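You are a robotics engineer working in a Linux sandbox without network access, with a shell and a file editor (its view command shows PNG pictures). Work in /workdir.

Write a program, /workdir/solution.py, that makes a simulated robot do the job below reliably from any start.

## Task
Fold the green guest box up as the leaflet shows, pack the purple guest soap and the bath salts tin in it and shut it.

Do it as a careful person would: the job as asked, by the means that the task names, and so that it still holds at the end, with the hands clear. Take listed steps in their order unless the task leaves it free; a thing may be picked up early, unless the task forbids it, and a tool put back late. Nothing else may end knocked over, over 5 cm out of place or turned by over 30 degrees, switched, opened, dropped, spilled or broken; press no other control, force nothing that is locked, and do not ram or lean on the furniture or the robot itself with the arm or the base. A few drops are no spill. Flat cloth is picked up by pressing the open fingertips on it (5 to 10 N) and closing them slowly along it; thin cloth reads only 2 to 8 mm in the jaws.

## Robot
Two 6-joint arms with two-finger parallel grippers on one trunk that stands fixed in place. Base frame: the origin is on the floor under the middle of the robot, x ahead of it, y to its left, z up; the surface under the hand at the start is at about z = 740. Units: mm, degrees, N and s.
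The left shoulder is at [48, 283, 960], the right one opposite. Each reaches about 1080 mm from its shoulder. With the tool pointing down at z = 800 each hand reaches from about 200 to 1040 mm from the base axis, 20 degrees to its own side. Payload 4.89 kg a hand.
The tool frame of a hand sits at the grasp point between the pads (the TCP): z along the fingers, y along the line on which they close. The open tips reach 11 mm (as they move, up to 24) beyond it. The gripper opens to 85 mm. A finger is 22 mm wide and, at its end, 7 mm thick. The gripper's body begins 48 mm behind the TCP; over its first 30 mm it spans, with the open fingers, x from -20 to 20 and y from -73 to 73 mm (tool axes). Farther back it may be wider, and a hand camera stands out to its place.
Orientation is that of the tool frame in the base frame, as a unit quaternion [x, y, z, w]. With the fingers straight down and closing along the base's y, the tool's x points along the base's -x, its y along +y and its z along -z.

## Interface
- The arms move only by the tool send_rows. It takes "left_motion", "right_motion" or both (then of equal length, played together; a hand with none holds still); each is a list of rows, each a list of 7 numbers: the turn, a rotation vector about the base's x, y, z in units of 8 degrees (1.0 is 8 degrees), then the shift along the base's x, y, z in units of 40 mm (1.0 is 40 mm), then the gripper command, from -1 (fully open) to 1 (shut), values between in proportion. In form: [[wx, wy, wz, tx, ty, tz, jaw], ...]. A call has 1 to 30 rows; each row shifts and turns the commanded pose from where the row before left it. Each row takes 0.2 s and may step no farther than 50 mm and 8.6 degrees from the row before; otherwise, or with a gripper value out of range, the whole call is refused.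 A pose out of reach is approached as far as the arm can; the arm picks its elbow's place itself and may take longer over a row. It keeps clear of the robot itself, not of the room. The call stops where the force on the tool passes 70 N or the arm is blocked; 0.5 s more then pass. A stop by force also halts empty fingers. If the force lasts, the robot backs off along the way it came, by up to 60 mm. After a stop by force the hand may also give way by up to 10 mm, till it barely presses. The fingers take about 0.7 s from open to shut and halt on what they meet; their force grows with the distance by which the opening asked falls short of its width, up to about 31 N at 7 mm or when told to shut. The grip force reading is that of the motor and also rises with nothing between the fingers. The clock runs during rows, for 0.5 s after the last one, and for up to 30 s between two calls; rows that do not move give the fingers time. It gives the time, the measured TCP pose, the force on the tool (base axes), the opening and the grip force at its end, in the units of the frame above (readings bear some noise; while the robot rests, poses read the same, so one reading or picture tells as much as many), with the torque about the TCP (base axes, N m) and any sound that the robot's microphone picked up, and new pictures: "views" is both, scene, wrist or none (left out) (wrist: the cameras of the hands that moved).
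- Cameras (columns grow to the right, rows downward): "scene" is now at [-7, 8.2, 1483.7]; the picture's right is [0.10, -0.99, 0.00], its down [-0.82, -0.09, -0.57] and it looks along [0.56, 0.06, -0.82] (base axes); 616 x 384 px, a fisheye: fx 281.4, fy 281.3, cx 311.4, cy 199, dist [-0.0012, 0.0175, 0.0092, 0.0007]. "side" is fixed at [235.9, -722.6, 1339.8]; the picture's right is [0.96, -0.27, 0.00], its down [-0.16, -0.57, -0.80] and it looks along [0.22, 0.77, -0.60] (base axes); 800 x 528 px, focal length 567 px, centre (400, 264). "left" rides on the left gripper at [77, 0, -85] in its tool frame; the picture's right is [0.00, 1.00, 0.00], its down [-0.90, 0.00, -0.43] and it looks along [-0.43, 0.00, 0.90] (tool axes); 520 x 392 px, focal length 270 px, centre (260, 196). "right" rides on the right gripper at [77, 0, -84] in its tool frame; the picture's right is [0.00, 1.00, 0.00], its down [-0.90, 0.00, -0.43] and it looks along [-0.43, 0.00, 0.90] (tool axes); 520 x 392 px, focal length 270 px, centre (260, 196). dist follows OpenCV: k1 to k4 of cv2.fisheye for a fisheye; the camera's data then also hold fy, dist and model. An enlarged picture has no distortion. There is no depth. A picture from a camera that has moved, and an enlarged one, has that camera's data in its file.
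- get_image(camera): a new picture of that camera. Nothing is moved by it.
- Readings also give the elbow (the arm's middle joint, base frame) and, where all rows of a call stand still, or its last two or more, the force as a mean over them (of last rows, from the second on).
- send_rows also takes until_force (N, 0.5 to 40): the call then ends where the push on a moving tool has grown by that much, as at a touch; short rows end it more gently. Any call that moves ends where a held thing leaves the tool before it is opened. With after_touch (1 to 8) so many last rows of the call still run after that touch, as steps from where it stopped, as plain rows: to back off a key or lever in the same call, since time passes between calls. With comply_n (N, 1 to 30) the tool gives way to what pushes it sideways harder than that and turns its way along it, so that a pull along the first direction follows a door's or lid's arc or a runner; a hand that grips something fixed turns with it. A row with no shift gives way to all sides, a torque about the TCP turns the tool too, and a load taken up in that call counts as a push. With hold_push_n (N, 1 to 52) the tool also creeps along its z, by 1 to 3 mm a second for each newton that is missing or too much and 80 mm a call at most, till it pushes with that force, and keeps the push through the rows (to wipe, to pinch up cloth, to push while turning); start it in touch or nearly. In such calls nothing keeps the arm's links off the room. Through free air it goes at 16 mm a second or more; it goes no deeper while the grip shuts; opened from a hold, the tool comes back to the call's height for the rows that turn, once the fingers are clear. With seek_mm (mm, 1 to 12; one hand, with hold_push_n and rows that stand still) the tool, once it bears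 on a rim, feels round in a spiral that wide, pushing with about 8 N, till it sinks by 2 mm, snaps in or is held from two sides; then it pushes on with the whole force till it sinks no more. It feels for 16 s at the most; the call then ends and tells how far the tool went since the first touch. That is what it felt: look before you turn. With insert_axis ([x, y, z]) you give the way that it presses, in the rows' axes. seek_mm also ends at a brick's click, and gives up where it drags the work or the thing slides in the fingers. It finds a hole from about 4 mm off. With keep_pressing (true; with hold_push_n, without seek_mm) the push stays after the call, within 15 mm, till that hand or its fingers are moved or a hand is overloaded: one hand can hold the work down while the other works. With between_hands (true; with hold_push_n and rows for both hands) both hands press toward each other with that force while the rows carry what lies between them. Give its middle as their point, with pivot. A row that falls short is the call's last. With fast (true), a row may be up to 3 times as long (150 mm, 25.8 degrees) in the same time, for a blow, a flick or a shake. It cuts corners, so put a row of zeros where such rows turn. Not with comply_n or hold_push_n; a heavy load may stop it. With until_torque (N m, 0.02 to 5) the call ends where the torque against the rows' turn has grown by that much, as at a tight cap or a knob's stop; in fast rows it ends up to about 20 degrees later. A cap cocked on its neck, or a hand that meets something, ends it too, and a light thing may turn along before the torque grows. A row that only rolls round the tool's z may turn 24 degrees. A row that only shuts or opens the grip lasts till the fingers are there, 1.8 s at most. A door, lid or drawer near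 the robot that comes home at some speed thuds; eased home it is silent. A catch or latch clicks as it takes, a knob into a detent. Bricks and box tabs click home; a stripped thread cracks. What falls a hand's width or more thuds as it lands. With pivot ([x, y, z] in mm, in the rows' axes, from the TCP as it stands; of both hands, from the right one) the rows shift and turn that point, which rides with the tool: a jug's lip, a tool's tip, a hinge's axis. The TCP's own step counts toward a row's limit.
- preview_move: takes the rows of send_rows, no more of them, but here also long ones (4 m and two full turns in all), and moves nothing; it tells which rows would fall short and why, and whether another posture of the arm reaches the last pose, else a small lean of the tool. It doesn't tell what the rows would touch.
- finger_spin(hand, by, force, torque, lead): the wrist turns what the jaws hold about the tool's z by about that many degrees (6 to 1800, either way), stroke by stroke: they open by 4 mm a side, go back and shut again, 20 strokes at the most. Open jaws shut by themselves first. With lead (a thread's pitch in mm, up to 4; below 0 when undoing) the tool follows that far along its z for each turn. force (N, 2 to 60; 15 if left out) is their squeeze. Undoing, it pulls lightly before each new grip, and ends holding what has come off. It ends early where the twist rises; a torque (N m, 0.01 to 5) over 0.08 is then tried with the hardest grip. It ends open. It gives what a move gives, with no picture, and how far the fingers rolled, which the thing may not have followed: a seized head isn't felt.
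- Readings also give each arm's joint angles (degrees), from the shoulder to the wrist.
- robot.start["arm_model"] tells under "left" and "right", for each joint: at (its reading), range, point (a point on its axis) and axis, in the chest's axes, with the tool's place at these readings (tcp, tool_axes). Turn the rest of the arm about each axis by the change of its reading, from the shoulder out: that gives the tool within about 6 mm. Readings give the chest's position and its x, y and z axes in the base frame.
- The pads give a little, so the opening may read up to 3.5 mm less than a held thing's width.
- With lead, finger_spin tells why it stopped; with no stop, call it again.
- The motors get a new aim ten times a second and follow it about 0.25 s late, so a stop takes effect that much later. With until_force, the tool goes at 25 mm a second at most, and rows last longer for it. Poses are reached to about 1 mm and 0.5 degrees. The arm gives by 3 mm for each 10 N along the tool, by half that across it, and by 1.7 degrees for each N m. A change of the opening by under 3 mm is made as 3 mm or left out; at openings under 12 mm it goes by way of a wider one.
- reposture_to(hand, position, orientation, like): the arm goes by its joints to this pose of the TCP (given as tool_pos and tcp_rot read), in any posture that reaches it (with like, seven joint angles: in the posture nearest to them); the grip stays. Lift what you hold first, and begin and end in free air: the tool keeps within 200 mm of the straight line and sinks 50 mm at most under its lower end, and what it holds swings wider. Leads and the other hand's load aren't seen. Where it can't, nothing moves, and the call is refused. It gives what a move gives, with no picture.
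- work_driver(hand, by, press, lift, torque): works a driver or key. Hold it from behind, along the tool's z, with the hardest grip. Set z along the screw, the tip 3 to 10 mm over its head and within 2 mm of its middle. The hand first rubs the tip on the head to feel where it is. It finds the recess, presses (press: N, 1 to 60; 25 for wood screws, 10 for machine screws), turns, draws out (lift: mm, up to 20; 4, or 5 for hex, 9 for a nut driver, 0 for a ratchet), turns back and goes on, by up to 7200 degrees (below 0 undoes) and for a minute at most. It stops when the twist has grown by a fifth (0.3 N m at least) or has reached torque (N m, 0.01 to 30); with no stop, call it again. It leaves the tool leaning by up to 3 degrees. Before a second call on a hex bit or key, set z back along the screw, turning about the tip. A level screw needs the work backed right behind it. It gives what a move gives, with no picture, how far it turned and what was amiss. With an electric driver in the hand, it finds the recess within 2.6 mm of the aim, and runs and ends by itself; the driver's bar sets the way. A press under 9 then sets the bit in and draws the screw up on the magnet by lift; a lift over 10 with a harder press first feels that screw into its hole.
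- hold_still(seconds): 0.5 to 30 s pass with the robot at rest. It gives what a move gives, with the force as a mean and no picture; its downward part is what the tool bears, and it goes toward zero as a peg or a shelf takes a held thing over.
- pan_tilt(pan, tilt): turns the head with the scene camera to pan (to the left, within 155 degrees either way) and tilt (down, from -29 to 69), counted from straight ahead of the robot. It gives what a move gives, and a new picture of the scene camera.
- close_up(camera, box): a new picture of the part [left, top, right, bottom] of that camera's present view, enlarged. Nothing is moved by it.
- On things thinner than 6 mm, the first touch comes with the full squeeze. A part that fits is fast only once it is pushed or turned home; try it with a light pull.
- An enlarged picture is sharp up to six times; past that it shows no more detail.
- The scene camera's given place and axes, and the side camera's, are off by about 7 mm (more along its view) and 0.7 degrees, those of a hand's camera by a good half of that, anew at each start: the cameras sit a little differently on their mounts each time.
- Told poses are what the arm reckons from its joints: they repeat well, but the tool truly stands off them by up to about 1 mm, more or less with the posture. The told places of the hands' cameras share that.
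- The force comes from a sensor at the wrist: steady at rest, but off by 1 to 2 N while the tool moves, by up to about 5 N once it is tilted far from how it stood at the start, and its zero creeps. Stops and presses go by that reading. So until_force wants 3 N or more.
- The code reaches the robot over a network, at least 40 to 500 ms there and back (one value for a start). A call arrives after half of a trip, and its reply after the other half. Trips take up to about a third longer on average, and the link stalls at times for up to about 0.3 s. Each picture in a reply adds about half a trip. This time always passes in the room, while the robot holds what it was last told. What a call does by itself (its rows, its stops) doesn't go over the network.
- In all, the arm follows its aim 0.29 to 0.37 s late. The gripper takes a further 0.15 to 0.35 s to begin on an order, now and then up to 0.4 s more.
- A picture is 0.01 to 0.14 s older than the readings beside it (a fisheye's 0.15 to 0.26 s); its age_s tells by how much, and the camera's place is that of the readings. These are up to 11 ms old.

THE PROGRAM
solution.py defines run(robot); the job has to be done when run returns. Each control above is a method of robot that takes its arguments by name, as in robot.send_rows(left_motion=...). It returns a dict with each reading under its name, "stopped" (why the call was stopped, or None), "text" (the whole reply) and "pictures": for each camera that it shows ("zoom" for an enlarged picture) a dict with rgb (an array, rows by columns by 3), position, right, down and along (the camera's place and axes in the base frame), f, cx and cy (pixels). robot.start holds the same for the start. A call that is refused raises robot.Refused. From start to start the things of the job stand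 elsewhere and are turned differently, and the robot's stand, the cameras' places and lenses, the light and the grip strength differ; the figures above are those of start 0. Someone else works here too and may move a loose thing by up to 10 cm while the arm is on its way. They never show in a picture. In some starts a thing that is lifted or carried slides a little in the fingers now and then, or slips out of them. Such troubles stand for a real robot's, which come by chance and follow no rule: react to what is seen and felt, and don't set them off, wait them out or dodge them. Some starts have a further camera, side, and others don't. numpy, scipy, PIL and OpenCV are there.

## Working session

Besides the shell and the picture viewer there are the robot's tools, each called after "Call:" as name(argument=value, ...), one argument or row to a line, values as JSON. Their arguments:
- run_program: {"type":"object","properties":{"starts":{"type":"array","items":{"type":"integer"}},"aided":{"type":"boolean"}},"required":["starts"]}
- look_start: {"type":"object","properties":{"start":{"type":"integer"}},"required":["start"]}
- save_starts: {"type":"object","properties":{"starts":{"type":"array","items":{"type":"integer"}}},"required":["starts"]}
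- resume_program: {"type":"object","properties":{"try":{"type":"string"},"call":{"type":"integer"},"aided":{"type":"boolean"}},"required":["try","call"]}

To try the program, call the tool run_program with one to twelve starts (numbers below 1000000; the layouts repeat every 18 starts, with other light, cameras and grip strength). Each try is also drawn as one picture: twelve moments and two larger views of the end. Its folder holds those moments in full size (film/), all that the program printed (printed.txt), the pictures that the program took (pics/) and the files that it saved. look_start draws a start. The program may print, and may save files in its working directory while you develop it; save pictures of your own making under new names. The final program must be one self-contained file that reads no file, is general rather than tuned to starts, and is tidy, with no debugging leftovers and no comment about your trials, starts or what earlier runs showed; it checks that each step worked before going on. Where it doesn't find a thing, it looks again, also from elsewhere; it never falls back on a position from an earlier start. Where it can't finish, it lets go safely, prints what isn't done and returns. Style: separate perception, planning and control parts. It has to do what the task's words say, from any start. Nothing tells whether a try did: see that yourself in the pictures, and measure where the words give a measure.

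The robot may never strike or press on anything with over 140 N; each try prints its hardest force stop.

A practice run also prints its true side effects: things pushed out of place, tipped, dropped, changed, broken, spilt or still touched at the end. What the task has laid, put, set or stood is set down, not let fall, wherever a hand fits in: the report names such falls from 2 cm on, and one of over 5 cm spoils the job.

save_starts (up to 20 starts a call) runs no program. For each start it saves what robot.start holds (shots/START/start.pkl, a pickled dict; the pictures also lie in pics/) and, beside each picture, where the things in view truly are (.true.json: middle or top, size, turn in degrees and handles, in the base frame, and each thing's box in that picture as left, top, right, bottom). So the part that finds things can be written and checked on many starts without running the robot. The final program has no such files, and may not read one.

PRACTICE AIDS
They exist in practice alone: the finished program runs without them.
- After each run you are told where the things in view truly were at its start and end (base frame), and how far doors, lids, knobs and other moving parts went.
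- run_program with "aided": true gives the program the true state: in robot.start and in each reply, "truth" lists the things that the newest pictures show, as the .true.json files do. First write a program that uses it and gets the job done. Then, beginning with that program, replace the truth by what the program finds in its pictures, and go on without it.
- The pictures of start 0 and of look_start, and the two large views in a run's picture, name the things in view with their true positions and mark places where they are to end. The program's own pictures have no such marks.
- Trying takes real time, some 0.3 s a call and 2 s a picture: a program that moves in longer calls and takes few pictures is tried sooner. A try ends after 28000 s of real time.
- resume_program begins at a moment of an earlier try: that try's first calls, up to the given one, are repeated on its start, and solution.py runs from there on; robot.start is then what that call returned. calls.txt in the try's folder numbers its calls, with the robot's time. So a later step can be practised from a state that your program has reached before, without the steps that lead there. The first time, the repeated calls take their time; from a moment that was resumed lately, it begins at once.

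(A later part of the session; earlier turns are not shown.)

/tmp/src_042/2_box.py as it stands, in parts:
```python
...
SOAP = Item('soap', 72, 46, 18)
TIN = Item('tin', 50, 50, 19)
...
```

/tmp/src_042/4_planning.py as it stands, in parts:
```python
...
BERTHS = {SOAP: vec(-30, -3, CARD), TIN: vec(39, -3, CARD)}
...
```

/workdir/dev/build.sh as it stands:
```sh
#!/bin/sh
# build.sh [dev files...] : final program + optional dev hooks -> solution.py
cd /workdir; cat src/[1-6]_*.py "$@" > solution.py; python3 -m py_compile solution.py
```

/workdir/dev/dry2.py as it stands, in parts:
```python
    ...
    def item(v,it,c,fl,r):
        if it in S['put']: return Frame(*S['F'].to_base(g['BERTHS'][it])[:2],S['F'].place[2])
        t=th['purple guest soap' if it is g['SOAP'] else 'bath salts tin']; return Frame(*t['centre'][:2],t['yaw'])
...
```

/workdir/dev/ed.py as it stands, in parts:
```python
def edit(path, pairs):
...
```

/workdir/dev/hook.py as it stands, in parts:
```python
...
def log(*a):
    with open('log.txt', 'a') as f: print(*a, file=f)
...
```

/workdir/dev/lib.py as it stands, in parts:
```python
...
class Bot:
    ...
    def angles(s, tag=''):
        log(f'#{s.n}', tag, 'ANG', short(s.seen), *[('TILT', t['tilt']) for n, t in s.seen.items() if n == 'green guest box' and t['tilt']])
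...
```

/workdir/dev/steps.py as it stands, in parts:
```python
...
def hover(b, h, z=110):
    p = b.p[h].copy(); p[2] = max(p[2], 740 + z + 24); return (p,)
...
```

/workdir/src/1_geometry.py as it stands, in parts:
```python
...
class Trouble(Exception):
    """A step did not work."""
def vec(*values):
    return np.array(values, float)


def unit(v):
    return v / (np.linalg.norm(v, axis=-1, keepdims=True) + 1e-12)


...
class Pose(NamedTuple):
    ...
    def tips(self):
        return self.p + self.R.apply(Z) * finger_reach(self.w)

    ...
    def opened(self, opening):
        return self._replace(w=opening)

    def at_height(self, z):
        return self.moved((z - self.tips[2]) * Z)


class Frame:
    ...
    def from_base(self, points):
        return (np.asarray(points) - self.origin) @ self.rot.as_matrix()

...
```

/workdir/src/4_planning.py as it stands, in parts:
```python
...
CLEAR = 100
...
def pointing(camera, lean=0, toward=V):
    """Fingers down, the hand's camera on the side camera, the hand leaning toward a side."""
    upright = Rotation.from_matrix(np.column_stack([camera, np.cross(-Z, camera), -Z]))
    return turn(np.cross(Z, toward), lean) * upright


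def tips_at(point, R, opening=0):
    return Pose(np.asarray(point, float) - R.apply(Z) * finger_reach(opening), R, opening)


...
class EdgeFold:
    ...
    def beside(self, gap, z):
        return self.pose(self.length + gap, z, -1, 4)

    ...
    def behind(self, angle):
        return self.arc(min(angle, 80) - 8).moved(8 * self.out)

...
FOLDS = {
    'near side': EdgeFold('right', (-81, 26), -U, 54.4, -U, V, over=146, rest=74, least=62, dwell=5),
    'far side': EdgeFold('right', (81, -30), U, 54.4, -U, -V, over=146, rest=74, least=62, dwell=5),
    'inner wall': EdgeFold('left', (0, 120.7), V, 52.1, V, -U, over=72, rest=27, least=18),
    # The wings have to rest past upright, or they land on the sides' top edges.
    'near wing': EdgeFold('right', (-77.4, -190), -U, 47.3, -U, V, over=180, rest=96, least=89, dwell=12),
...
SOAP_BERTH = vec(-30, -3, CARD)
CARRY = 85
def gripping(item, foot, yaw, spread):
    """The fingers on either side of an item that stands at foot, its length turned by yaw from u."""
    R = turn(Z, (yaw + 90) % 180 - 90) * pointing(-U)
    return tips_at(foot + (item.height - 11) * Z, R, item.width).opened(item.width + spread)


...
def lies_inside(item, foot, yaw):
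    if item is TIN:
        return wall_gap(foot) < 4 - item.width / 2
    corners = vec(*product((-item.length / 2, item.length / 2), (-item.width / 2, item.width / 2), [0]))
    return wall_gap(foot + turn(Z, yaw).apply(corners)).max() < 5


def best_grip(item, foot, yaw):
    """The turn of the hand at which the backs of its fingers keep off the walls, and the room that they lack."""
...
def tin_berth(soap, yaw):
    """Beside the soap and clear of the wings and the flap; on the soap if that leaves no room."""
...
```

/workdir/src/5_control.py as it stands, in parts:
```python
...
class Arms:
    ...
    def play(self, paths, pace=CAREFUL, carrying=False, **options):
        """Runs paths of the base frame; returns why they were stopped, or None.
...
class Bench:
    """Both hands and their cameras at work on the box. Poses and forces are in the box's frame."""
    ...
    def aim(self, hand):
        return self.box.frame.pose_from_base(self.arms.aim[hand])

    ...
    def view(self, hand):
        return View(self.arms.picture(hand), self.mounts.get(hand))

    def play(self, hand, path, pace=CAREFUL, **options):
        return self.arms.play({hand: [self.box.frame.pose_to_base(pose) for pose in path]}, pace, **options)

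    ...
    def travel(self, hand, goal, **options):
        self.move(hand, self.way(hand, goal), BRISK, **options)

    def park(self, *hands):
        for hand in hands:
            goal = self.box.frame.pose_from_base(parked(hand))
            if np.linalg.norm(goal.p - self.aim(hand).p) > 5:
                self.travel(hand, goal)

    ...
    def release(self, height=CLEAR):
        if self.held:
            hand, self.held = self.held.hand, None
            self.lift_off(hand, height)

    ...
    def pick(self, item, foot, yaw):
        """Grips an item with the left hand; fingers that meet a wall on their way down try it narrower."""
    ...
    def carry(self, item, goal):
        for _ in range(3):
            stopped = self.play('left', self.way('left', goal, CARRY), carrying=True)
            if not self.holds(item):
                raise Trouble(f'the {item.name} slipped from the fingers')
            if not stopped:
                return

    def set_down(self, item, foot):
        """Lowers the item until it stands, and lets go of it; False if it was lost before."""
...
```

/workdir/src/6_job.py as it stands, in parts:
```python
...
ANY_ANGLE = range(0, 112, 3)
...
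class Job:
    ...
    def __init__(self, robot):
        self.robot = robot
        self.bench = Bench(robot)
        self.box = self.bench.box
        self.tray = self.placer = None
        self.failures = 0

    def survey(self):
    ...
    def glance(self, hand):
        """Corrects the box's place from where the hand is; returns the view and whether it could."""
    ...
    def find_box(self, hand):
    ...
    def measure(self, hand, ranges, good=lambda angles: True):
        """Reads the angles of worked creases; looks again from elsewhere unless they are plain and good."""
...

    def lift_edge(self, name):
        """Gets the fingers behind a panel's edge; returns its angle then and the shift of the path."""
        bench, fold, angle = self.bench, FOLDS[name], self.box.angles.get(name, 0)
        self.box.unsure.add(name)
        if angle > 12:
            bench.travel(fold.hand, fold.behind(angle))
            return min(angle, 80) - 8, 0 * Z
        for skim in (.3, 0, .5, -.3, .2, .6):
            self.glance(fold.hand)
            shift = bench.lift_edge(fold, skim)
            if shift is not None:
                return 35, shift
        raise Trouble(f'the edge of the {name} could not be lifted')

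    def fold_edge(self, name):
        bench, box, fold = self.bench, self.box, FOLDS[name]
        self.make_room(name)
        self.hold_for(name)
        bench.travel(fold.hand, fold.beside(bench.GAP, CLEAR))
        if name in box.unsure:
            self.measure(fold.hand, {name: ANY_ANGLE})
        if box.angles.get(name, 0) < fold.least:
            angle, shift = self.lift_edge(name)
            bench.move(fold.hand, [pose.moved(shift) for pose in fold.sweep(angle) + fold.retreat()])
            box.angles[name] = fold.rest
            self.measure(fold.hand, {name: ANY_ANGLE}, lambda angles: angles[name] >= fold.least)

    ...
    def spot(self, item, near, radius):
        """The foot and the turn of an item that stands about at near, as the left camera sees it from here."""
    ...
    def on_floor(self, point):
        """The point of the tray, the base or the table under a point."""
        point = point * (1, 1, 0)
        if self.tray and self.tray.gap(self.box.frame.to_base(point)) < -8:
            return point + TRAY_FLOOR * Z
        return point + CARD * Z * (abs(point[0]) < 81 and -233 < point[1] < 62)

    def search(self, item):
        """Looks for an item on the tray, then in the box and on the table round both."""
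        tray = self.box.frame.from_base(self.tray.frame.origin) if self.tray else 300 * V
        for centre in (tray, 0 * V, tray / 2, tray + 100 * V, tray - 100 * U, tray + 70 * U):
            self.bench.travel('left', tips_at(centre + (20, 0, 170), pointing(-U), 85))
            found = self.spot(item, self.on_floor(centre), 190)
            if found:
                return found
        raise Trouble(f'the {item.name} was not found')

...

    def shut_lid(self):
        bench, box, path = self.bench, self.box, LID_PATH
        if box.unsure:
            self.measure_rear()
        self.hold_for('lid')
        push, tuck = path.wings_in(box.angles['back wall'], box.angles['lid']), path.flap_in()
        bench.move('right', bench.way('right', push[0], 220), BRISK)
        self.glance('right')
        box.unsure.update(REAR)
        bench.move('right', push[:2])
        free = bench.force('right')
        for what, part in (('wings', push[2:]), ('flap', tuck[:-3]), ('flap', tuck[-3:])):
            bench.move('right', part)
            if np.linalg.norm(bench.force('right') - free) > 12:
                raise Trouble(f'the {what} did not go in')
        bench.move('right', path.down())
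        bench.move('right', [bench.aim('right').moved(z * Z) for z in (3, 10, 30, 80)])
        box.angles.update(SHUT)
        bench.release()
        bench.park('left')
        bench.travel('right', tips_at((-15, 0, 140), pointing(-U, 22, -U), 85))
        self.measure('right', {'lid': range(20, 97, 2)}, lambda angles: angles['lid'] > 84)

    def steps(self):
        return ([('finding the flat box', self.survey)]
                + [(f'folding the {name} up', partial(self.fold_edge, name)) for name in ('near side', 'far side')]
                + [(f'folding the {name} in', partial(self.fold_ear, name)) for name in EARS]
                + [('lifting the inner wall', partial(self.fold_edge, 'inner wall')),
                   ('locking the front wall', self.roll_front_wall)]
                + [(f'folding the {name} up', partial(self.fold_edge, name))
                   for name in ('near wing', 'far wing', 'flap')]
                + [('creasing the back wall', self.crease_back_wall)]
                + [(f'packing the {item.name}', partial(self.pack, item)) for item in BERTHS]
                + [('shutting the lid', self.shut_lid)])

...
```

```bash
cd /workdir; sed -n '/^def purple_band/,$p' src/3_perception.py; grep -n "^def \|^class " src/3_perception.py src/1_geometry.py; cat dev/dry2.py
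```

```text
def purple_band(r, g, b):
    return ndimage.binary_opening((b - g > .13 * b + 5) & (r - g > 6), np.ones((3, 3)))


def find_soap(view, centre, floor, radius):
    """Finds the purple band, then the pale label round it."""
    rgb, points = view.from_above(view.rgb, centre, radius + 40, 1, floor + SOAP.height)
    purple = purple_band(*cv2.split(cv2.GaussianBlur(rgb, (0, 0), .8)))
    spots = points[purple & largest_blob(ndimage.binary_dilation(purple, iterations=19))][:, :2]
    if len(spots) < 130:
        return None
    along = np.linalg.svd(spots - spots.mean(0), full_matrices=False)[2][0]
    rgb, points = view.from_above(view.rgb, spots.mean(0), 70, 1, floor + SOAP.height)
    blue = cv2.GaussianBlur(rgb[..., 2], (0, 0), .8)
    allowed = np.linalg.norm(points[..., :2] - spots.mean(0), axis=-1) < 26
    corners = vec((1, -1, 0), (1, 1, 0), (-1, 1, 0), (-1, -1, 0)) * (SOAP.length / 2, SOAP.width / 2, 0)
    best, place = 0, None
    for yaw in np.degrees(np.arctan2(along[1], along[0])) + np.arange(-9, 9.1, 1.5):
        score, spot = outline_fit(blue, allowed, *rim_points(turn(Z, yaw).apply(corners), 8))
        if score > best:
            best, place = score, Frame(*points[spot].mean(0)[:2], yaw)
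    return place


def find_tin(view, centre, floor, radius):
    """Finds the cream disc, white in a glare, within its dark rim."""
    rgb, points = view.from_above(view.rgb, centre, radius + 30, 1, floor + TIN.height)
    r, g, b = cv2.split(cv2.GaussianBlur(rgb, (0, 0), .8))
    cream = ((r > g - 8) & (g > .7 * r) & (g > np.minimum(b + 5, 215)) & (g > 70)).astype(np.float32)
    allowed = (cv2.blur(cream, (29, 29)) > .7) & (cv2.erode(r, np.ones((45, 45))) > 0)
    allowed &= ~ndimage.maximum_filter(purple_band(r, g, b), 31)
    allowed &= np.linalg.norm(points[..., :2] - centre[:2], axis=-1) < radius
    around = np.arange(0, 360, 15)
    normals = np.column_stack([cosd(around), sind(around)])
    score, spot = outline_fit(np.minimum(r, g), allowed, (TIN.width / 2 - 1.3) * normals, normals)
    return Frame(*points[spot].mean(0)[:2], 0) if score else None


def find_fallen(view, item, centre, floor, radius):
    """Finds an item that lies face down or askew, as a sharp patch of its colour and about its shape."""
    rgb, points = view.from_above(view.rgb, centre, radius + 50, 1, floor + item.height)
    r, g, b = cv2.split(cv2.GaussianBlur(rgb, (0, 0), 1.2))
    lilac = (r + b > 2.04 * g + 2) & (r < 1.25 * b)
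    colour = lilac if item is SOAP else ~lilac & (r > g - 8) & (b > .68 * r)
    longest, fullest = (1.55, 1.1) if item is SOAP else (1.25, .88)
    mask = ndimage.binary_fill_holes(ndimage.binary_closing(colour & (b > 45), np.ones((4, 4))))
    labels, count = ndimage.label(ndimage.binary_opening(mask, np.ones((11, 11))))
    steepness = cv2.dilate(np.hypot(*np.gradient(b)), np.ones((5, 5)))
    for label in range(1, count + 1):
        patch = labels == label
        spots = points[patch][:, :2].astype(np.float32)
        middle, sides, yaw = cv2.minAreaRect(spots)
        whole = b[ndimage.binary_dilation(patch, iterations=4)].min() > 0
        if (whole and .85 < max(sides) / item.length < longest and min(sides) > .65 * item.width
                and .7 < len(spots) / np.prod(sides) < fullest and np.linalg.norm(middle - centre[:2]) < radius
                and np.percentile(steepness[patch & ~ndimage.binary_erosion(patch)], 30) > 5):
            return Frame(*middle, yaw + 90 * (sides[1] > sides[0]))
    return None


def find_item(view, item, centre, floor, radius):
    """Place and turn of the soap or the tin near centre, as it would lie at height floor; or None."""
    by_label = find_soap if item is SOAP else find_tin
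    return by_label(view, centre, floor, radius) or find_fallen(view, item, centre, floor, radius)


src/3_perception.py:5:class View:
src/3_perception.py:46:def sample(layer, pixels):
src/3_perception.py:51:def fill(size, polygons):
src/3_perception.py:58:def largest_blob(mask):
src/3_perception.py:63:def rough_frame(view, box, radius, turns, step=4):
src/3_perception.py:82:class EdgeMatches:
src/3_perception.py:143:class Sighting(NamedTuple):
src/3_perception.py:154:def fit_box(views, start, angles, leeway=LOOSE, ignored=(), calibrate=False):
src/3_perception.py:185:def locate_box(view, box, held):
src/3_perception.py:197:def crease_angles(view, box, ranges):
src/3_perception.py:212:def find_tray(view):
src/3_perception.py:223:def find_leaflet(view, blank):
src/3_perception.py:245:def outline_fit(layer, allowed, outline, normals):
src/3_perception.py:257:def purple_band(r, g, b):
src/3_perception.py:261:def find_soap(view, centre, floor, radius):
src/3_perception.py:281:def find_tin(view, centre, floor, radius):
src/3_perception.py:295:def find_fallen(view, item, centre, floor, radius):
src/3_perception.py:317:def find_item(view, item, centre, floor, radius):
src/1_geometry.py:26:class Trouble(Exception):
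src/1_geometry.py:30:def vec(*values):
src/1_geometry.py:34:def unit(v):
src/1_geometry.py:38:def sind(angle):
src/1_geometry.py:42:def cosd(angle):
src/1_geometry.py:46:def turn(axis, angle):
src/1_geometry.py:50:def rectangle_gap(points, half):
src/1_geometry.py:56:def finger_reach(opening):
src/1_geometry.py:61:class Pose(NamedTuple):
src/1_geometry.py:84:class Frame:
src/1_geometry.py:108:class Obstacle(NamedTuple):
"""dry run of src/ with a kinematic mock and stubbed perception"""
import sys,json,glob,os,inspect,numpy as np
sys.path.insert(0,'/workdir/dev'); from dry import Mock
np.set_printoptions(precision=0,suppress=True,linewidth=200)
P=json.load(open('/workdir/dev/poses.json'))
def one(n):
    m=Mock(n); g={}; exec(''.join(open(f).read() for f in sorted(glob.glob('/workdir/src/[1-6]_*.py'))),g)
    Frame,Bench,Job,vec=g['Frame'],g['Bench'],g['Job'],g['vec']; th={t['name']:t for t in m.start['truth']}
    S={'F':Frame(*P[n]),'drags':[],'n':0,'step':{}, 'put':set()}
    m.Refused=type('Refused',(Exception,),{}); m.pan_tilt=lambda **k:m.start
    Bench.view=lambda s,h:None
    rf,ff=g['rough_frame'],g['fit_box']; seen=lambda:g['Sighting'](S['F'],{},np.zeros(6),True)
    g['rough_frame']=lambda v,*a: rf(v,*a) if v else S['F']
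    g['fit_box']=lambda vs,*a,**k: ff(vs,*a,**k) if vs[0] else seen()
    g['locate_box']=lambda *a:seen(); g['crease_angles']=lambda v,b,r:{k:b.angles.get(k,0) for k in r}; g['Arms'].torque=lambda s,h:np.zeros(3)
    def item(v,it,c,fl,r):
        if it in S['put']: return Frame(*S['F'].to_base(g['BERTHS'][it])[:2],S['F'].place[2])
        t=th['purple guest soap' if it is g['SOAP'] else 'bath salts tin']; return Frame(*t['centre'][:2],t['yaw'])
    g['find_item']=item
    def force(s,h):
        f=inspect.currentframe().f_back; k=f.f_code.co_name
        if k in('press','draw_sides'): return vec(0,0,2*f.f_locals.get('depth',6) if 'free' in f.f_locals else 0)
        if k=='lift_edge': return 8*f.f_locals['fold'].out
        if k=='seat_tabs' and f.f_locals.get('palm')==40: s.arms.clicks+=2
        return vec(0,0,0)
    Bench.force=force
    pick,drag,att=Bench.pick,Bench.drag,Job.attempt; Bench.holds=lambda s,it:True
    def pick2(s,it,*a): pick(s,it,*a); S['put'].add(it)
    def drag2(s,h,goal):
        fr=[S['F'].place]+[f.place for f in g['sliding'](S['F'],goal)]; sh=g['box_shape'](s.box.angles); pts=np.vstack([*sh.values(),*(g['rim_points'](o,15)[0] for o in sh.values())])
        gaps=[[o.gap(Frame(*(a+(b-a)*t)).to_base(pts)).min() for o in S['job'].placer.obstacles] for a,b in zip(fr,fr[1:]) for t in (0,.25,.5,.75,1)]
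        S['drags'].append(f"{S['cur']}:{goal.place-S['F'].place}g{np.array(gaps[0])}{np.min(gaps,0)}"); drag(s,h,goal); S['F']=goal
    def att2(s,a):
        S['job']=s; S['cur']=str(getattr(a,'args',[''])[0])[:16] if hasattr(a,'args') else a.__name__; n0=m.n; a()
        for i in range(n0,m.n+1): S['step'][i]=S['cur']
    Bench.pick,Bench.drag,Job.attempt=pick2,drag2,att2; g['print']=lambda *a:None
    g['run'](m)
    print(n,np.array(P[n]),f't={m.t:.0f}',*[f'{k} {r[1]:.0f} {S["step"].get(r[2])}/{r[3]};' for k in('joint','arms','leaflet','table') for r in [min(x for x in m.rep if x[0]==k)]],*S['drags'])
    if os.environ.get('V'):
        for k,lim in(('arms',25),('joint',8),('leaflet',30),('table',15)):
            calls=sorted({x[2] for x in m.rep if x[0]==k and x[1]<lim})
            if calls: print('  ',k,*[f'#{c}{S["step"].get(c)}:{r[1]:.0f}({r[3]})' for c in calls for r in [min(x for x in m.rep if x[0]==k and x[2]==c)]])
for n in ([int(a) for a in sys.argv[1:]] or range(18)): one(n)
```

```bash
cd /workdir; cat dev/ed.py; python3 - <<'EOF'
exec(open('dev/ed.py').read())
s=open('src/6_job.py').read()
a=s.index("    def search(self, item):"); b=s.index("    def shut_lid(self):")
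new='''    def hover(self, item, foot, yaw):
        """Follows an item until it is seen to lie still under the hand; None if it is lost from view."""
        for _ in range(5):
            before = self.on_floor(foot)
            self.bench.travel('left', gripping(item, before, yaw, 30).at_height(CARRY))
            found = self.spot(item, before, 120)
            if not found:
                break
            foot, yaw = found
            if np.linalg.norm(foot - before) < 8:
                return self.on_floor(foot), yaw
        return None

    def search(self, item):
        """Looks for an item on the tray, then in the box and on the table round both."""
        tray = self.box.frame.from_base(self.tray.frame.origin) if self.tray else 300 * V
        for centre in (tray, 0 * V, tray / 2, tray + 100 * V, tray - 100 * U, tray + 70 * U):
            self.bench.travel('left', tips_at(centre + (20, 0, 170), pointing(-U), 85))
            found = self.spot(item, self.on_floor(centre), 190)
            found = found and self.hover(item, *found)
            if found:
                return found
        raise Trouble(f'the {item.name} was not found')

    def look_in(self):
        self.bench.travel('left', gripping(SOAP, SOAP_BERTH, 0, 0).opened(self.bench.aim('left').w).at_height(CLEAR))
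        self.find_box('left')

    def pack(self, item):
        """An item that has slipped into the box stays there, if the fingers have no room to right it."""
        bench = self.bench
        bench.release()
        bench.park('right')
        if self.failures:
            self.look_in()
        foot, yaw = self.packed[item] = self.search(item)
        grip, lack = best_grip(item, foot, yaw)
        if lies_inside(item, foot, yaw) and (lack > 3 or self.failures > 2):
            return
        bench.pick(item, foot, grip)
        bench.carry(item, gripping(item, SOAP_BERTH, 0, -4).at_height(CARRY))
        self.find_box('left')
        berth = SOAP_BERTH if item is SOAP else tin_berth(*self.packed[SOAP])
        goal = gripping(item, berth, best_grip(item, berth, 0)[0], -4)
        bench.carry(item, goal.at_height(CARRY))
        if not bench.set_down(item, goal.tips[2]):
            raise Trouble(f'the {item.name} slipped from the fingers')
        self.look_in()
        found = self.packed[item] = self.spot(item, berth, 60)
        if not found or np.linalg.norm((found[0] - berth) * (1, .3, 0)) > 5 or abs(found[1]) > 12:
            raise Trouble(f'the {item.name} does not lie in its place')

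'''
s=s[:a]+new+s[b:]
s=s.replace("for item in BERTHS]","for item in (SOAP, TIN)]").replace("        self.tray = self.placer = None\n","        self.tray = self.placer = None\n        self.packed = {}\n")
open('src/6_job.py','w').write(s)
EOF
grep -n "LOOKOUT\|BERTHS" src/* /tmp/src_042/*; diff /tmp/src_042/5_control.py src/5_control.py
```

```text
def edit(path, pairs):
    path='/workdir/src/'+path; s=open(path).read()
    for a,b in pairs:
        if isinstance(a,tuple):
            i=s.index(a[0]); j=s.index(a[1],i) if a[1] else len(s); s=s[:i]+b+s[j:]
        else:
            assert s.count(a)==1,(path,a,s.count(a)); s=s.replace(a,b)
    open(path,'w').write(s)
/tmp/src_042/4_planning.py:321:BERTHS = {SOAP: vec(-30, -3, CARD), TIN: vec(39, -3, CARD)}
/tmp/src_042/4_planning.py:323:LOOKOUT = vec(-30, -3, CARD)
/tmp/src_042/6_job.py:260:        bench, berth = self.bench, BERTHS[item]
/tmp/src_042/6_job.py:264:        goal, lookout = (gripping(item, foot, 0, -4) for foot in (berth, LOOKOUT))
/tmp/src_042/6_job.py:310:                + [(f'packing the {item.name}', partial(self.pack, item)) for item in BERTHS]
255c255
<         """Grips an item with the left hand, unless the fingers meet something on their way down."""
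---
>         """Grips an item with the left hand; fingers that meet a wall on their way down try it narrower."""
257,259c257,263
<         self.move('left', [pose.moved(20 * Z)], BRISK)
<         if not self.play('left', [pose], until_force=8):
<             self.move('left', [pose.opened(item.width - 4)] * 4)
---
>         self.move('left', self.way('left', pose.at_height(WALL + 10), CARRY), BRISK)
>         if self.play('left', [pose], until_force=8):
>             self.move('left', [self.aim('left').opened(item.width + 5)] * 3)
>             self.play('left', [pose.opened(item.width + 5)], until_force=8)
>         low_enough = self.aim('left').p[2] < pose.p[2] + 5 or self.aim('left').tips[2] > WALL - 5
>         if low_enough:
>             self.move('left', [self.aim('left').opened(item.width - 4)] * 4)
```

```bash
cd /workdir; python3 - <<'EOF'
exec(open('dev/ed.py').read())
edit('6_job.py',[(("    def lift_edge(self, name):","    def fold_edge(self, name):"),'''    def lift_edge(self, name):
        """Gets the fingers behind a panel's edge; returns its angle then and the shift of the path."""
        bench, box, fold = self.bench, self.box, FOLDS[name]
        for skim in (.3, 0, .5, -.3, .2, .6):
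            angle = box.angles.get(name, 0)
            box.unsure.add(name)
            if angle > 12:
                bench.travel(fold.hand, fold.behind(angle))
                return min(angle, 80) - 8, 0 * Z
            self.glance(fold.hand)
            shift = bench.lift_edge(fold, skim)
            if shift is not None:
                return 35, shift
            self.measure(fold.hand, {name: ANY_ANGLE})
            bench.travel(fold.hand, fold.beside(bench.GAP, CLEAR))
        raise Trouble(f'the edge of the {name} could not be lifted')

''')])
s=open('dev/dry2.py').read()
s=s.replace("g['BERTHS'][it]","(g['SOAP_BERTH'] if it is g['SOAP'] else vec(39,-3,0))")
open('dev/dry2.py','w').write(s)
EOF
time python3 dev/dry2.py 0 8 13
python3 - <<'EOF'
import glob
g={}; exec(''.join(open(f).read() for f in sorted(glob.glob('/workdir/src/[1-6]_*.py'))),g)
import time
for soap,yaw in (((-30,-3),0),((-27,-1),3),((-34,-6),-5),((-26,3),10),((0,0),0),((30,10),0),((-40,20),80),((0,25),0),((-10,-20),30),((50,0),90)):
    t=time.time(); b=g['tin_berth'](g['vec'](*soap,1.5),yaw); print(soap,yaw,b,g['best_grip'](g['TIN'],b,0),round(time.time()-t,2))
EOF
```

```text
0 [439. -79.  -1.] t=355 joint 8 near wing/right j2; arms 9 roll_front_wall/link/w3; leaflet 30 far side/right f-1; table 34 crease_back_wall/right link; near side:[  18. -120.   13.]g[61. 23.][61. 23.]
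8 [ 388. -210.   -9.] t=370 joint 6 near wing/right j2; arms 9 roll_front_wall/link/w3; leaflet 7 far wing/right f-1; table 34 crease_back_wall/right link; near back ear:[-12. 100.  36.]g[ 98. 125.][29. 29.]
13 [ 401. -231.   -7.] t=391 joint 7 near wing/right j2; arms 9 roll_front_wall/link/w3; leaflet 29 far wing/right f-1; table 34 crease_back_wall/right link; near back ear:[ 78. -20.  -2.]g[ 18. 100.][18. 28.] near wing:[-78. 100.  36.]g[136.  27.][13. 20.] far wing:[-12.   0.  -6.]g[20. 30.][16. 30.]
(-30, -3) 0 [39.  -3.   1.5] (0, 0) 0.02
(-27, -1) 3 [41.  -3.   1.5] (0, 0) 0.01
(-34, -6) -5 [39.  -3.   1.5] (0, 0) 0.02
(-26, 3) 10 [43.  -3.   1.5] (0, 0) 0.01
(0, 0) 0 [ 0.   0.  19.5] (0, 0) 0.0
(30, 10) 0 [-39.   -3.    1.5] (0, 0) 0.02
(-40, 20) 80 [39.  -3.   1.5] (0, 0) 0.06
(0, 25) 0 [ 27.  -27.    1.5] (-90, 0) 0.02
(-10, -20) 30 [43.  15.   1.5] (-45, np.float64(8.96194077712559)) 0.0
(50, 0) 90 [-7.  -3.   1.5] (0, 0) 0.07
real	0m20.282s
user	0m19.787s
sys	0m0.581s
```

```bash
cd /workdir; python3 dev/resume.py 043_start44 171
```

```text
pack soap {'near side': 91, 'far side': 91, 'near back ear': 93, 'far back ear': 92, 'near front ear': 90, 'far front ear': 90, 'inner wall': 93, 'front wall': 90, 'wall top': 87, 'near wing': 99, 'far wing': 96, 'flap': 47, 'back wall': 24, 'lid': 0} set() ['back wall']
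```

Call:
resume_program(
  try="043_start44",
  call=171,
  aided=true,
)

```text
start 44: the program ran to its end; ended at 440 s after 51 calls; force stops 0; side effects: none; picture: runs/047_start44/film.png
truly, at the start (base frame, mm): green guest box middle [388.0, -210.0, 741.0], turned 171.0 degrees; purple guest soap middle [501.0, 129.0, 754.0], turned -49.0 degrees; green guest box inside top [387.0, -211.0, 742.0], turned 171.0 degrees; bath salts tin middle [577.0, 188.0, 754.0], turned -60.0 degrees; guest box leaflet middle [709.0, -242.0, 873.0], turned -94.0 degrees; green guest box left back ear middle [480.0, -314.0, 741.0], turned to 0.0 degrees (shut 90.0, open 0.0); green guest box left side middle [494.0, -227.0, 741.0], turned to -0.0 degrees (shut 90.0, open 0.0); green guest box left lid wing middle [457.0, -401.0, 741.0], turned to 0.0 degrees (shut 90.0, open 0.0); red soap tray middle [539.0, 158.0, 745.0], turned -52.0 degrees; green guest box back wall middle [374.0, -298.0, 741.0], turned to -0.0 degrees (shut 90.0, open 0.0); green guest box left front ear middle [508.0, -139.0, 741.0], turned to -0.0 degrees (shut 90.0, open 0.0); green guest box lid middle [361.0, -383.0, 741.0], turned to -0.0 degrees (shut 90.0, open 0.0); green guest box lid flap middle [348.0, -463.0, 741.0], turned to -0.0 degrees (shut 90.0, open 0.0); green guest box front wall middle [402.0, -122.0, 741.0], turned to -0.0 degrees (shut 90.0, open 0.0); green guest box wall top middle [406.0, -93.0, 741.0], turned to -0.0 degrees (shut 90.0, open 0.0); green guest box right back ear middle [267.0, -281.0, 741.0], turned to 0.0 degrees (shut 90.0, open 0.0)
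truly, at the end (base frame, mm): green guest box middle [370.0, -61.0, 741.0], turned -155.0 degrees; purple guest soap middle [346.0, -76.0, 751.0], turned 25.0 degrees; green guest box inside top [370.0, -62.0, 742.0], turned -155.0 degrees; bath salts tin middle [409.0, -48.0, 752.0], turned -60.0 degrees; red soap tray middle [539.0, 158.0, 745.0], turned -52.0 degrees; green guest box wall top middle [344.0, -7.0, 795.0], turned to 93.6 degrees (shut 90.0, open 0.0); green guest box front wall middle [343.0, -4.0, 768.0], turned to 89.5 degrees (shut 90.0, open 0.0); green guest box inner wall middle [345.0, -9.0, 768.0], turned to 85.7 degrees (shut 90.0, open 0.0); green guest box lid flap middle [347.0, -12.0, 769.0], turned to 86.0 degrees (shut 90.0, open 0.0); green guest box left side middle [443.0, -27.0, 768.0], turned to 91.4 degrees (shut 90.0, open 0.0); green guest box left lid wing middle [440.0, -31.0, 773.0], turned to 94.8 degrees (shut 90.0, open 0.0); guest box leaflet middle [709.0, -242.0, 873.0], turned -94.0 degrees
truly, parts that move: green guest box left back ear turns from 90 (shut) to 0 (open) degrees: 0 at the start, 0 to 92.8 on the way, 89.8 at the end; green guest box left side turns from 90 (shut) to 0 (open) degrees: -0 at the start, -0 to 91.4 on the way, 91.4 at the end; green guest box left lid wing turns from 90 (shut) to 0 (open) degrees: 0 at the start, 0 to 95.4 on the way, 94.8 at the end; green guest box back wall turns from 90 (shut) to 0 (open) degrees: -0 at the start, -0 to 90.5 on the way, 87.9 at the end; green guest box left front ear turns from 90 (shut) to 0 (open) degrees: -0 at the start, -0 to -0 on the way, -0 at the end; green guest box lid turns from 90 (shut) to 0 (open) degrees: -0 at the start, -0 to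 93.8 on the way, 93.8 at the end; green guest box lid flap turns from 90 (shut) to 0 (open) degrees: -0 at the start, -0 to 99.6 on the way, 86 at the end; green guest box front wall turns from 90 (shut) to 0 (open) degrees: -0 at the start, -0 to 90.4 on the way, 89.5 at the end
The box is folded, packed and shut.
```

```bash
cd /workdir; cut -c1-170 runs/047_start44/log.txt | head -60
cat > dev/x4.py <<'EOF'

TRIES = 4
import os
TOSSES = TOSS_LIST
NAMES = {SOAP: 'purple guest soap', TIN: 'bath salts tin'}
_carry = Bench.carry
def carry(self, item, goal):
    todo = TOSSES.get(item.name)
    if not todo: return _carry(self, item, goal)
    start, at, yaw = todo.pop(0); start, at = vec(*start, 0), vec(*at, 0)
    pose = lambda p, w: gripping(item, p, yaw, -4).at_height(CARRY).opened(w)
    _carry(self, item, pose(start, item.width - 4)); way = unit(at - start)
    self.play('left', [pose(at, item.width - 4), pose(at + 30 * way, item.width + 14)])
    log('TOSS', item.name, start, at)
    raise Trouble('tossed')
Bench.carry = carry
EOF
cat > dev/toss.sh <<'EOF'
#!/bin/bash
sed "s/TOSS_LIST/$1/" /workdir/dev/x4.py > /tmp/x4.py
python3 /workdir/dev/resume.py 043_start44 171 /tmp/x4.py
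EOF
chmod +x dev/toss.sh; dev/toss.sh "{'soap': [((0,150),(-10,60),20)], 'tin': [((30,150),(30,60),0)]}"
```

```text
#171 == pack soap t0
  #172 lift_off t356 L(14.6 -16.9 99.9) e(0.1 -0.5 0) F(0 -1 -0) w28.1 
  #173 park t358 R(-153.2 -459.5 249.6) e(-0.8 -1.0 -0.4) F(1 0 0) w0.0 
  #174 search t361 L(273.7 125.8 170.0) e(0.5 -0.4 0) F(0 -1 -0) w85.0 
#175 ITEM soap floor 5.0 (1.1 -0.1 0.4) ('true', '(201.1 113.8 14.0)', 0)
  #176 hover t364 L(201.6 113.6 84.4) e(-0.4 0.4 -0.7) F(0 -1 0) w76.4 
#177 ITEM soap floor 5.0 (-1.6 1.7 0.4) ('true', '(201.1 113.8 14.0)', 0)
  #178 pick t366 L(200.8 115.7 64.7) e(0.5 -0.4 0.5) F(1 -1 1) w62.4 
  #179 pick t369 L(200.8 115.6 15.5) e(0.5 -0.5 0.3) F(0 -1 0) w62.4 
  #180 pick t371 L(200.8 115.5 12.3) e(0.5 -0.6 0.3) F(0 -0 0) w46.0  left_mean force: [0.2, -0.4, 0.41] right_mean force: [0.63, 0.61, -0.1]
  #181 carry t375 L(-30.0 -2.9 85.6) e(0 0.2 0.0) F(0 -0 -0) w46.0 
#182 LOC err(-0.3 0.4 0.2) truemoved(0.2 0.6 0.0) BW=26 FBE=93 FS=91 FW=95 FW=90 IW=86 NBE=93 NFE=90 NS=91 NW=95 WT=94 0.5s
  #183 carry t376 L(-29.8 -3.6 85.6) e(0.3 -0.7 0.0) F(0 -0 -0) w46.0 
  #184 set_down t377 L(-29.5 -3.1 33.0) e(0.6 -0.2 0.5) F(1 -1 -0) w46.0 
  #185 set_down t379 L(-29.7 -3.3 9.3) e(0.0 0.0 0.0) F(-0 -1 1) w46.0 stopped in row 1 (left hand): the force on the tool changed by as much as was asked; the commanded 
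  #186 set_down t382 L(-29.6 -3.0 99.8) e(0.0 0.3 -0.3) F(0 -1 -0) w52.3 
  #187 look_in t383 L(-30.4 -2.6 99.9) e(-0.5 0.3 -0.2) F(-0 -1 0) w52.3 
#188 LOC err(-0.1 -1.8 0.1) truemoved(0.2 -0.5 0) BW=26 FBE=93 FS=91 FW=95 FW=90 IW=86 NBE=93 NFE=90 NS=91 NW=95 WT=94 0.5s
#189 ITEM soap floor 1.5 (-0.8 -0.5 0.5) ('true', '(-28.4 -2.1 11.0)', 0)
#189 == pack tin t383
  #190 search t386 L(274.3 126.4 170.8) e(0.5 0.2 0.8) F(0 -1 0) w85.0 
#191 ITEM tin floor 5.0 (0.2 0.8 150.0) ('true', '(295.7 133.9 14.0)', 0)
  #192 hover t388 L(296.5 134.5 84.5) e(0.3 -0.1 -0.6) F(-0 -0 0) w80.3 
#193 ITEM tin floor 5.0 (-1.3 -0.7 60.0) ('true', '(295.7 133.9 14.0)', 0)
  #194 pick t389 L(293.6 133.4 64.8) e(-0.6 -0.5 0.6) F(0 -1 -0) w66.3 
  #195 pick t392 L(293.6 133.4 16.9) e(-0.6 -0.5 0.4) F(0 -1 0) w66.3 
  #196 pick t394 L(293.6 133.4 13.4) e(-0.6 -0.5 0.5) F(0 -0 1) w49.5  left_mean force: [0.32, -0.35, 0.61] right_mean force: [0.54, 0.5, 0.97]
  #197 carry t398 L(-31.1 -3.7 85.4) e(-1.1 -0.6 -0.2) F(0 -0 -1) w49.5 
#198 LOC err(-0.3 -0.6 0) truemoved(0.1 1.7 -0.1) BW=26 FBE=93 FS=91 FW=95 FW=90 IW=86 NBE=93 NFE=90 NS=91 NW=95 WT=94 0.4s
  #199 carry t400 L(39.3 -2.9 86.3) e(0.3 0.1 0.7) F(-0 -1 -0) w49.5 
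  #200 set_down t401 L(39.8 -2.8 33.6) e(0.7 0.2 0.2) F(0 -1 -0) w49.5 
  #201 set_down t403 L(39.9 -3.6 10.1) e(0.0 0.0 0.0) F(0 -0 1) w49.5 stopped in row 1 (left hand): the force on the tool changed by as much as was asked; the commanded p
  #202 set_down t406 L(39.6 -2.7 100.4) e(-0.2 0.9 0.2) F(0 -0 -0) w56.9 
  #203 look_in t407 L(-29.9 -2.3 100.0) e(0.2 0.6 -0.2) F(0 -1 1) w56.9 
#204 LOC err(-0.6 1.2 0.1) truemoved(0.3 0.6 0.0) BW=26 FBE=93 FS=91 FW=95 FW=90 IW=86 NBE=93 NFE=90 NS=91 NW=95 WT=94 0.4s
#205 ITEM tin floor 1.5 (0.7 0.6 59.0) ('true', '(41.5 -6.5 12.0)', 0)
#205 == shut_lid  t407
  #206 hold_for t410 L(48.2 64.6 123.9) e(0.2 -0.3 0.2) F(-0 -2 -1) w31.6 
#207 LOC err(-0.4 -0.2 -0.1) truemoved(0.6 -1.2 -0.1) BW=26 FBE=93 FS=91 FW=95 FW=90 IW=86 NBE=93 NFE=90 NS=91 WT=94 0.3s
  #208 press t412 L(48.2 65.3 65.3) e(0.3 0.2 -0.3) F(-0 -2 -0) w31.6 T-0.05 
  #209 press t414 L(48.5 64.9 54.1) e(0.6 0.1 8.2) F(-0 -1 22) w33.1 T0.07 
  #210 shut_lid t416 R(-50.3 -247.3 117.5) e(-0.3 -0.1 0) F(3 -2 1) w85.0 
#211 LOC err(0.6 0.3 -0.3) truemoved(0.4 0.2 0.1) BW=26 FBE=93 FS=91 FW=95 F=44 FW=90 IW=86 NBE=93 NS=91 NW=95 WT=94 0.3s
  #212 shut_lid t418 R(-50.1 -190.5 76.3) e(0 0.1 -0.1) F(3 -3 1) w85.0 
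  #213 shut_lid t422 R(-49.6 31.5 138.2) e(0.3 -0.1 0.1) F(2 -2 1) w85.0 
  #214 shut_lid t424 R(-49.8 16.3 85.0) e(0.2 1.0 0.7) F(1 1 2) w58.1 
  #215 shut_lid t426 R(-49.9 20.5 71.3) e(0.1 0.7 0.8) F(1 2 3) w58.5 
  #216 shut_lid t428 R(-49.9 46.6 54.0) e(0.1 0.3 0.1) F(0 -1 1) w85.0 
  #217 shut_lid t430 R(-49.9 46.8 133.8) e(0.2 0.5 0.1) F(1 -0 1) w84.6 
  #218 lift_off t431 L(46.5 65.8 99.5) e(-0.2 0.8 -0.5) F(0 -1 -1) w36.3 
  #219 park t434 L(226.9 334.3 249.4) e(-0.3 0.0 -0.6) F(-0 -1 0) w0.0 
  #220 shut_lid t435 R(-14.1 0.1 140.5) e(0.9 0.0 0.7) F(1 1 0) w84.6 
#221 LOC err(0.3 -0.6 0.1) truemoved(-0.2 -1.2 -0.4) BW=88 FBE=90 FS=91 FW=95 F=86 FW=90 IW=86 L=94 NBE=90 NS=91 NW=95 WT=94 0.3s
#221 RANGE lid 92 true 93.8 1.3s
  #222 park t440 R(-151.5 -458.9 249.0) e(-0.9 -0.3 -1.0) F(0 -0 0) w0.0 
pack soap {'near side': 91, 'far side': 91, 'near back ear': 93, 'far back ear': 92, 'near front ear': 90, 'far front ear': 90, 'inner wall': 93, 'front wall': 90, 'wall top': 87, 'near wing': 99, 'far wing': 96, 'flap': 47, 'back wall': 24, 'lid': 0} set() ['back wall']
```

Call:
resume_program(
  try="043_start44",
  call=171,
  aided=true,
)

```text
start 44: the program ran to its end; ended at 475 s after 71 calls; force stops 0; side effects: guest salts was dropped, not set down; bath salts tin was let fall 7 cm into its place; picture: runs/048_start44/film.png
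truly, at the start (base frame, mm): green guest box middle [388.0, -210.0, 741.0], turned 171.0 degrees; purple guest soap middle [501.0, 129.0, 754.0], turned -49.0 degrees; green guest box inside top [387.0, -211.0, 742.0], turned 171.0 degrees; bath salts tin middle [577.0, 188.0, 754.0], turned -60.0 degrees; guest box leaflet middle [709.0, -242.0, 873.0], turned -94.0 degrees; green guest box left back ear middle [480.0, -314.0, 741.0], turned to 0.0 degrees (shut 90.0, open 0.0); green guest box left side middle [494.0, -227.0, 741.0], turned to -0.0 degrees (shut 90.0, open 0.0); green guest box left lid wing middle [457.0, -401.0, 741.0], turned to 0.0 degrees (shut 90.0, open 0.0); red soap tray middle [539.0, 158.0, 745.0], turned -52.0 degrees; green guest box back wall middle [374.0, -298.0, 741.0], turned to -0.0 degrees (shut 90.0, open 0.0); green guest box left front ear middle [508.0, -139.0, 741.0], turned to -0.0 degrees (shut 90.0, open 0.0); green guest box lid middle [361.0, -383.0, 741.0], turned to -0.0 degrees (shut 90.0, open 0.0); green guest box lid flap middle [348.0, -463.0, 741.0], turned to -0.0 degrees (shut 90.0, open 0.0); green guest box front wall middle [402.0, -122.0, 741.0], turned to -0.0 degrees (shut 90.0, open 0.0); green guest box wall top middle [406.0, -93.0, 741.0], turned to -0.0 degrees (shut 90.0, open 0.0); green guest box right back ear middle [267.0, -281.0, 741.0], turned to 0.0 degrees (shut 90.0, open 0.0)
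truly, at the end (base frame, mm): green guest box middle [368.0, -61.0, 741.0], turned -154.0 degrees; purple guest soap middle [345.0, -76.0, 751.0], turned 26.0 degrees; green guest box inside top [369.0, -62.0, 742.0], turned -154.0 degrees; bath salts tin middle [389.0, -25.0, 751.0], turned -63.0 degrees; red soap tray middle [539.0, 158.0, 745.0], turned -52.0 degrees; green guest box wall top middle [342.0, -7.0, 795.0], turned to 93.6 degrees (shut 90.0, open 0.0); green guest box front wall middle [341.0, -5.0, 768.0], turned to 89.5 degrees (shut 90.0, open 0.0); green guest box inner wall middle [344.0, -9.0, 768.0], turned to 85.8 degrees (shut 90.0, open 0.0); green guest box lid flap middle [345.0, -12.0, 768.0], turned to 85.6 degrees (shut 90.0, open 0.0); green guest box left side middle [441.0, -26.0, 768.0], turned to 91.3 degrees (shut 90.0, open 0.0); green guest box left lid wing middle [438.0, -31.0, 773.0], turned to 94.9 degrees (shut 90.0, open 0.0); guest box leaflet middle [709.0, -242.0, 873.0], turned -94.0 degrees
truly, parts that move: green guest box left back ear turns from 90 (shut) to 0 (open) degrees: 0 at the start, 0 to 92.8 on the way, 89.8 at the end; green guest box left side turns from 90 (shut) to 0 (open) degrees: -0 at the start, -0 to 91.4 on the way, 91.3 at the end; green guest box left lid wing turns from 90 (shut) to 0 (open) degrees: 0 at the start, 0 to 95.4 on the way, 94.9 at the end; green guest box back wall turns from 90 (shut) to 0 (open) degrees: -0 at the start, -0 to 90.5 on the way, 87.9 at the end; green guest box left front ear turns from 90 (shut) to 0 (open) degrees: -0 at the start, -0 to -0 on the way, -0 at the end; green guest box lid turns from 90 (shut) to 0 (open) degrees: -0 at the start, -0.1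 to 94.2 on the way, 94.1 at the end; green guest box lid flap turns from 90 (shut) to 0 (open) degrees: -0 at the start, -0 to 99.6 on the way, 85.6 at the end; green guest box front wall turns from 90 (shut) to 0 (open) degrees: -0 at the start, -0 to 90.5 on the way, 89.5 at the end
The box is folded, packed and shut.
```

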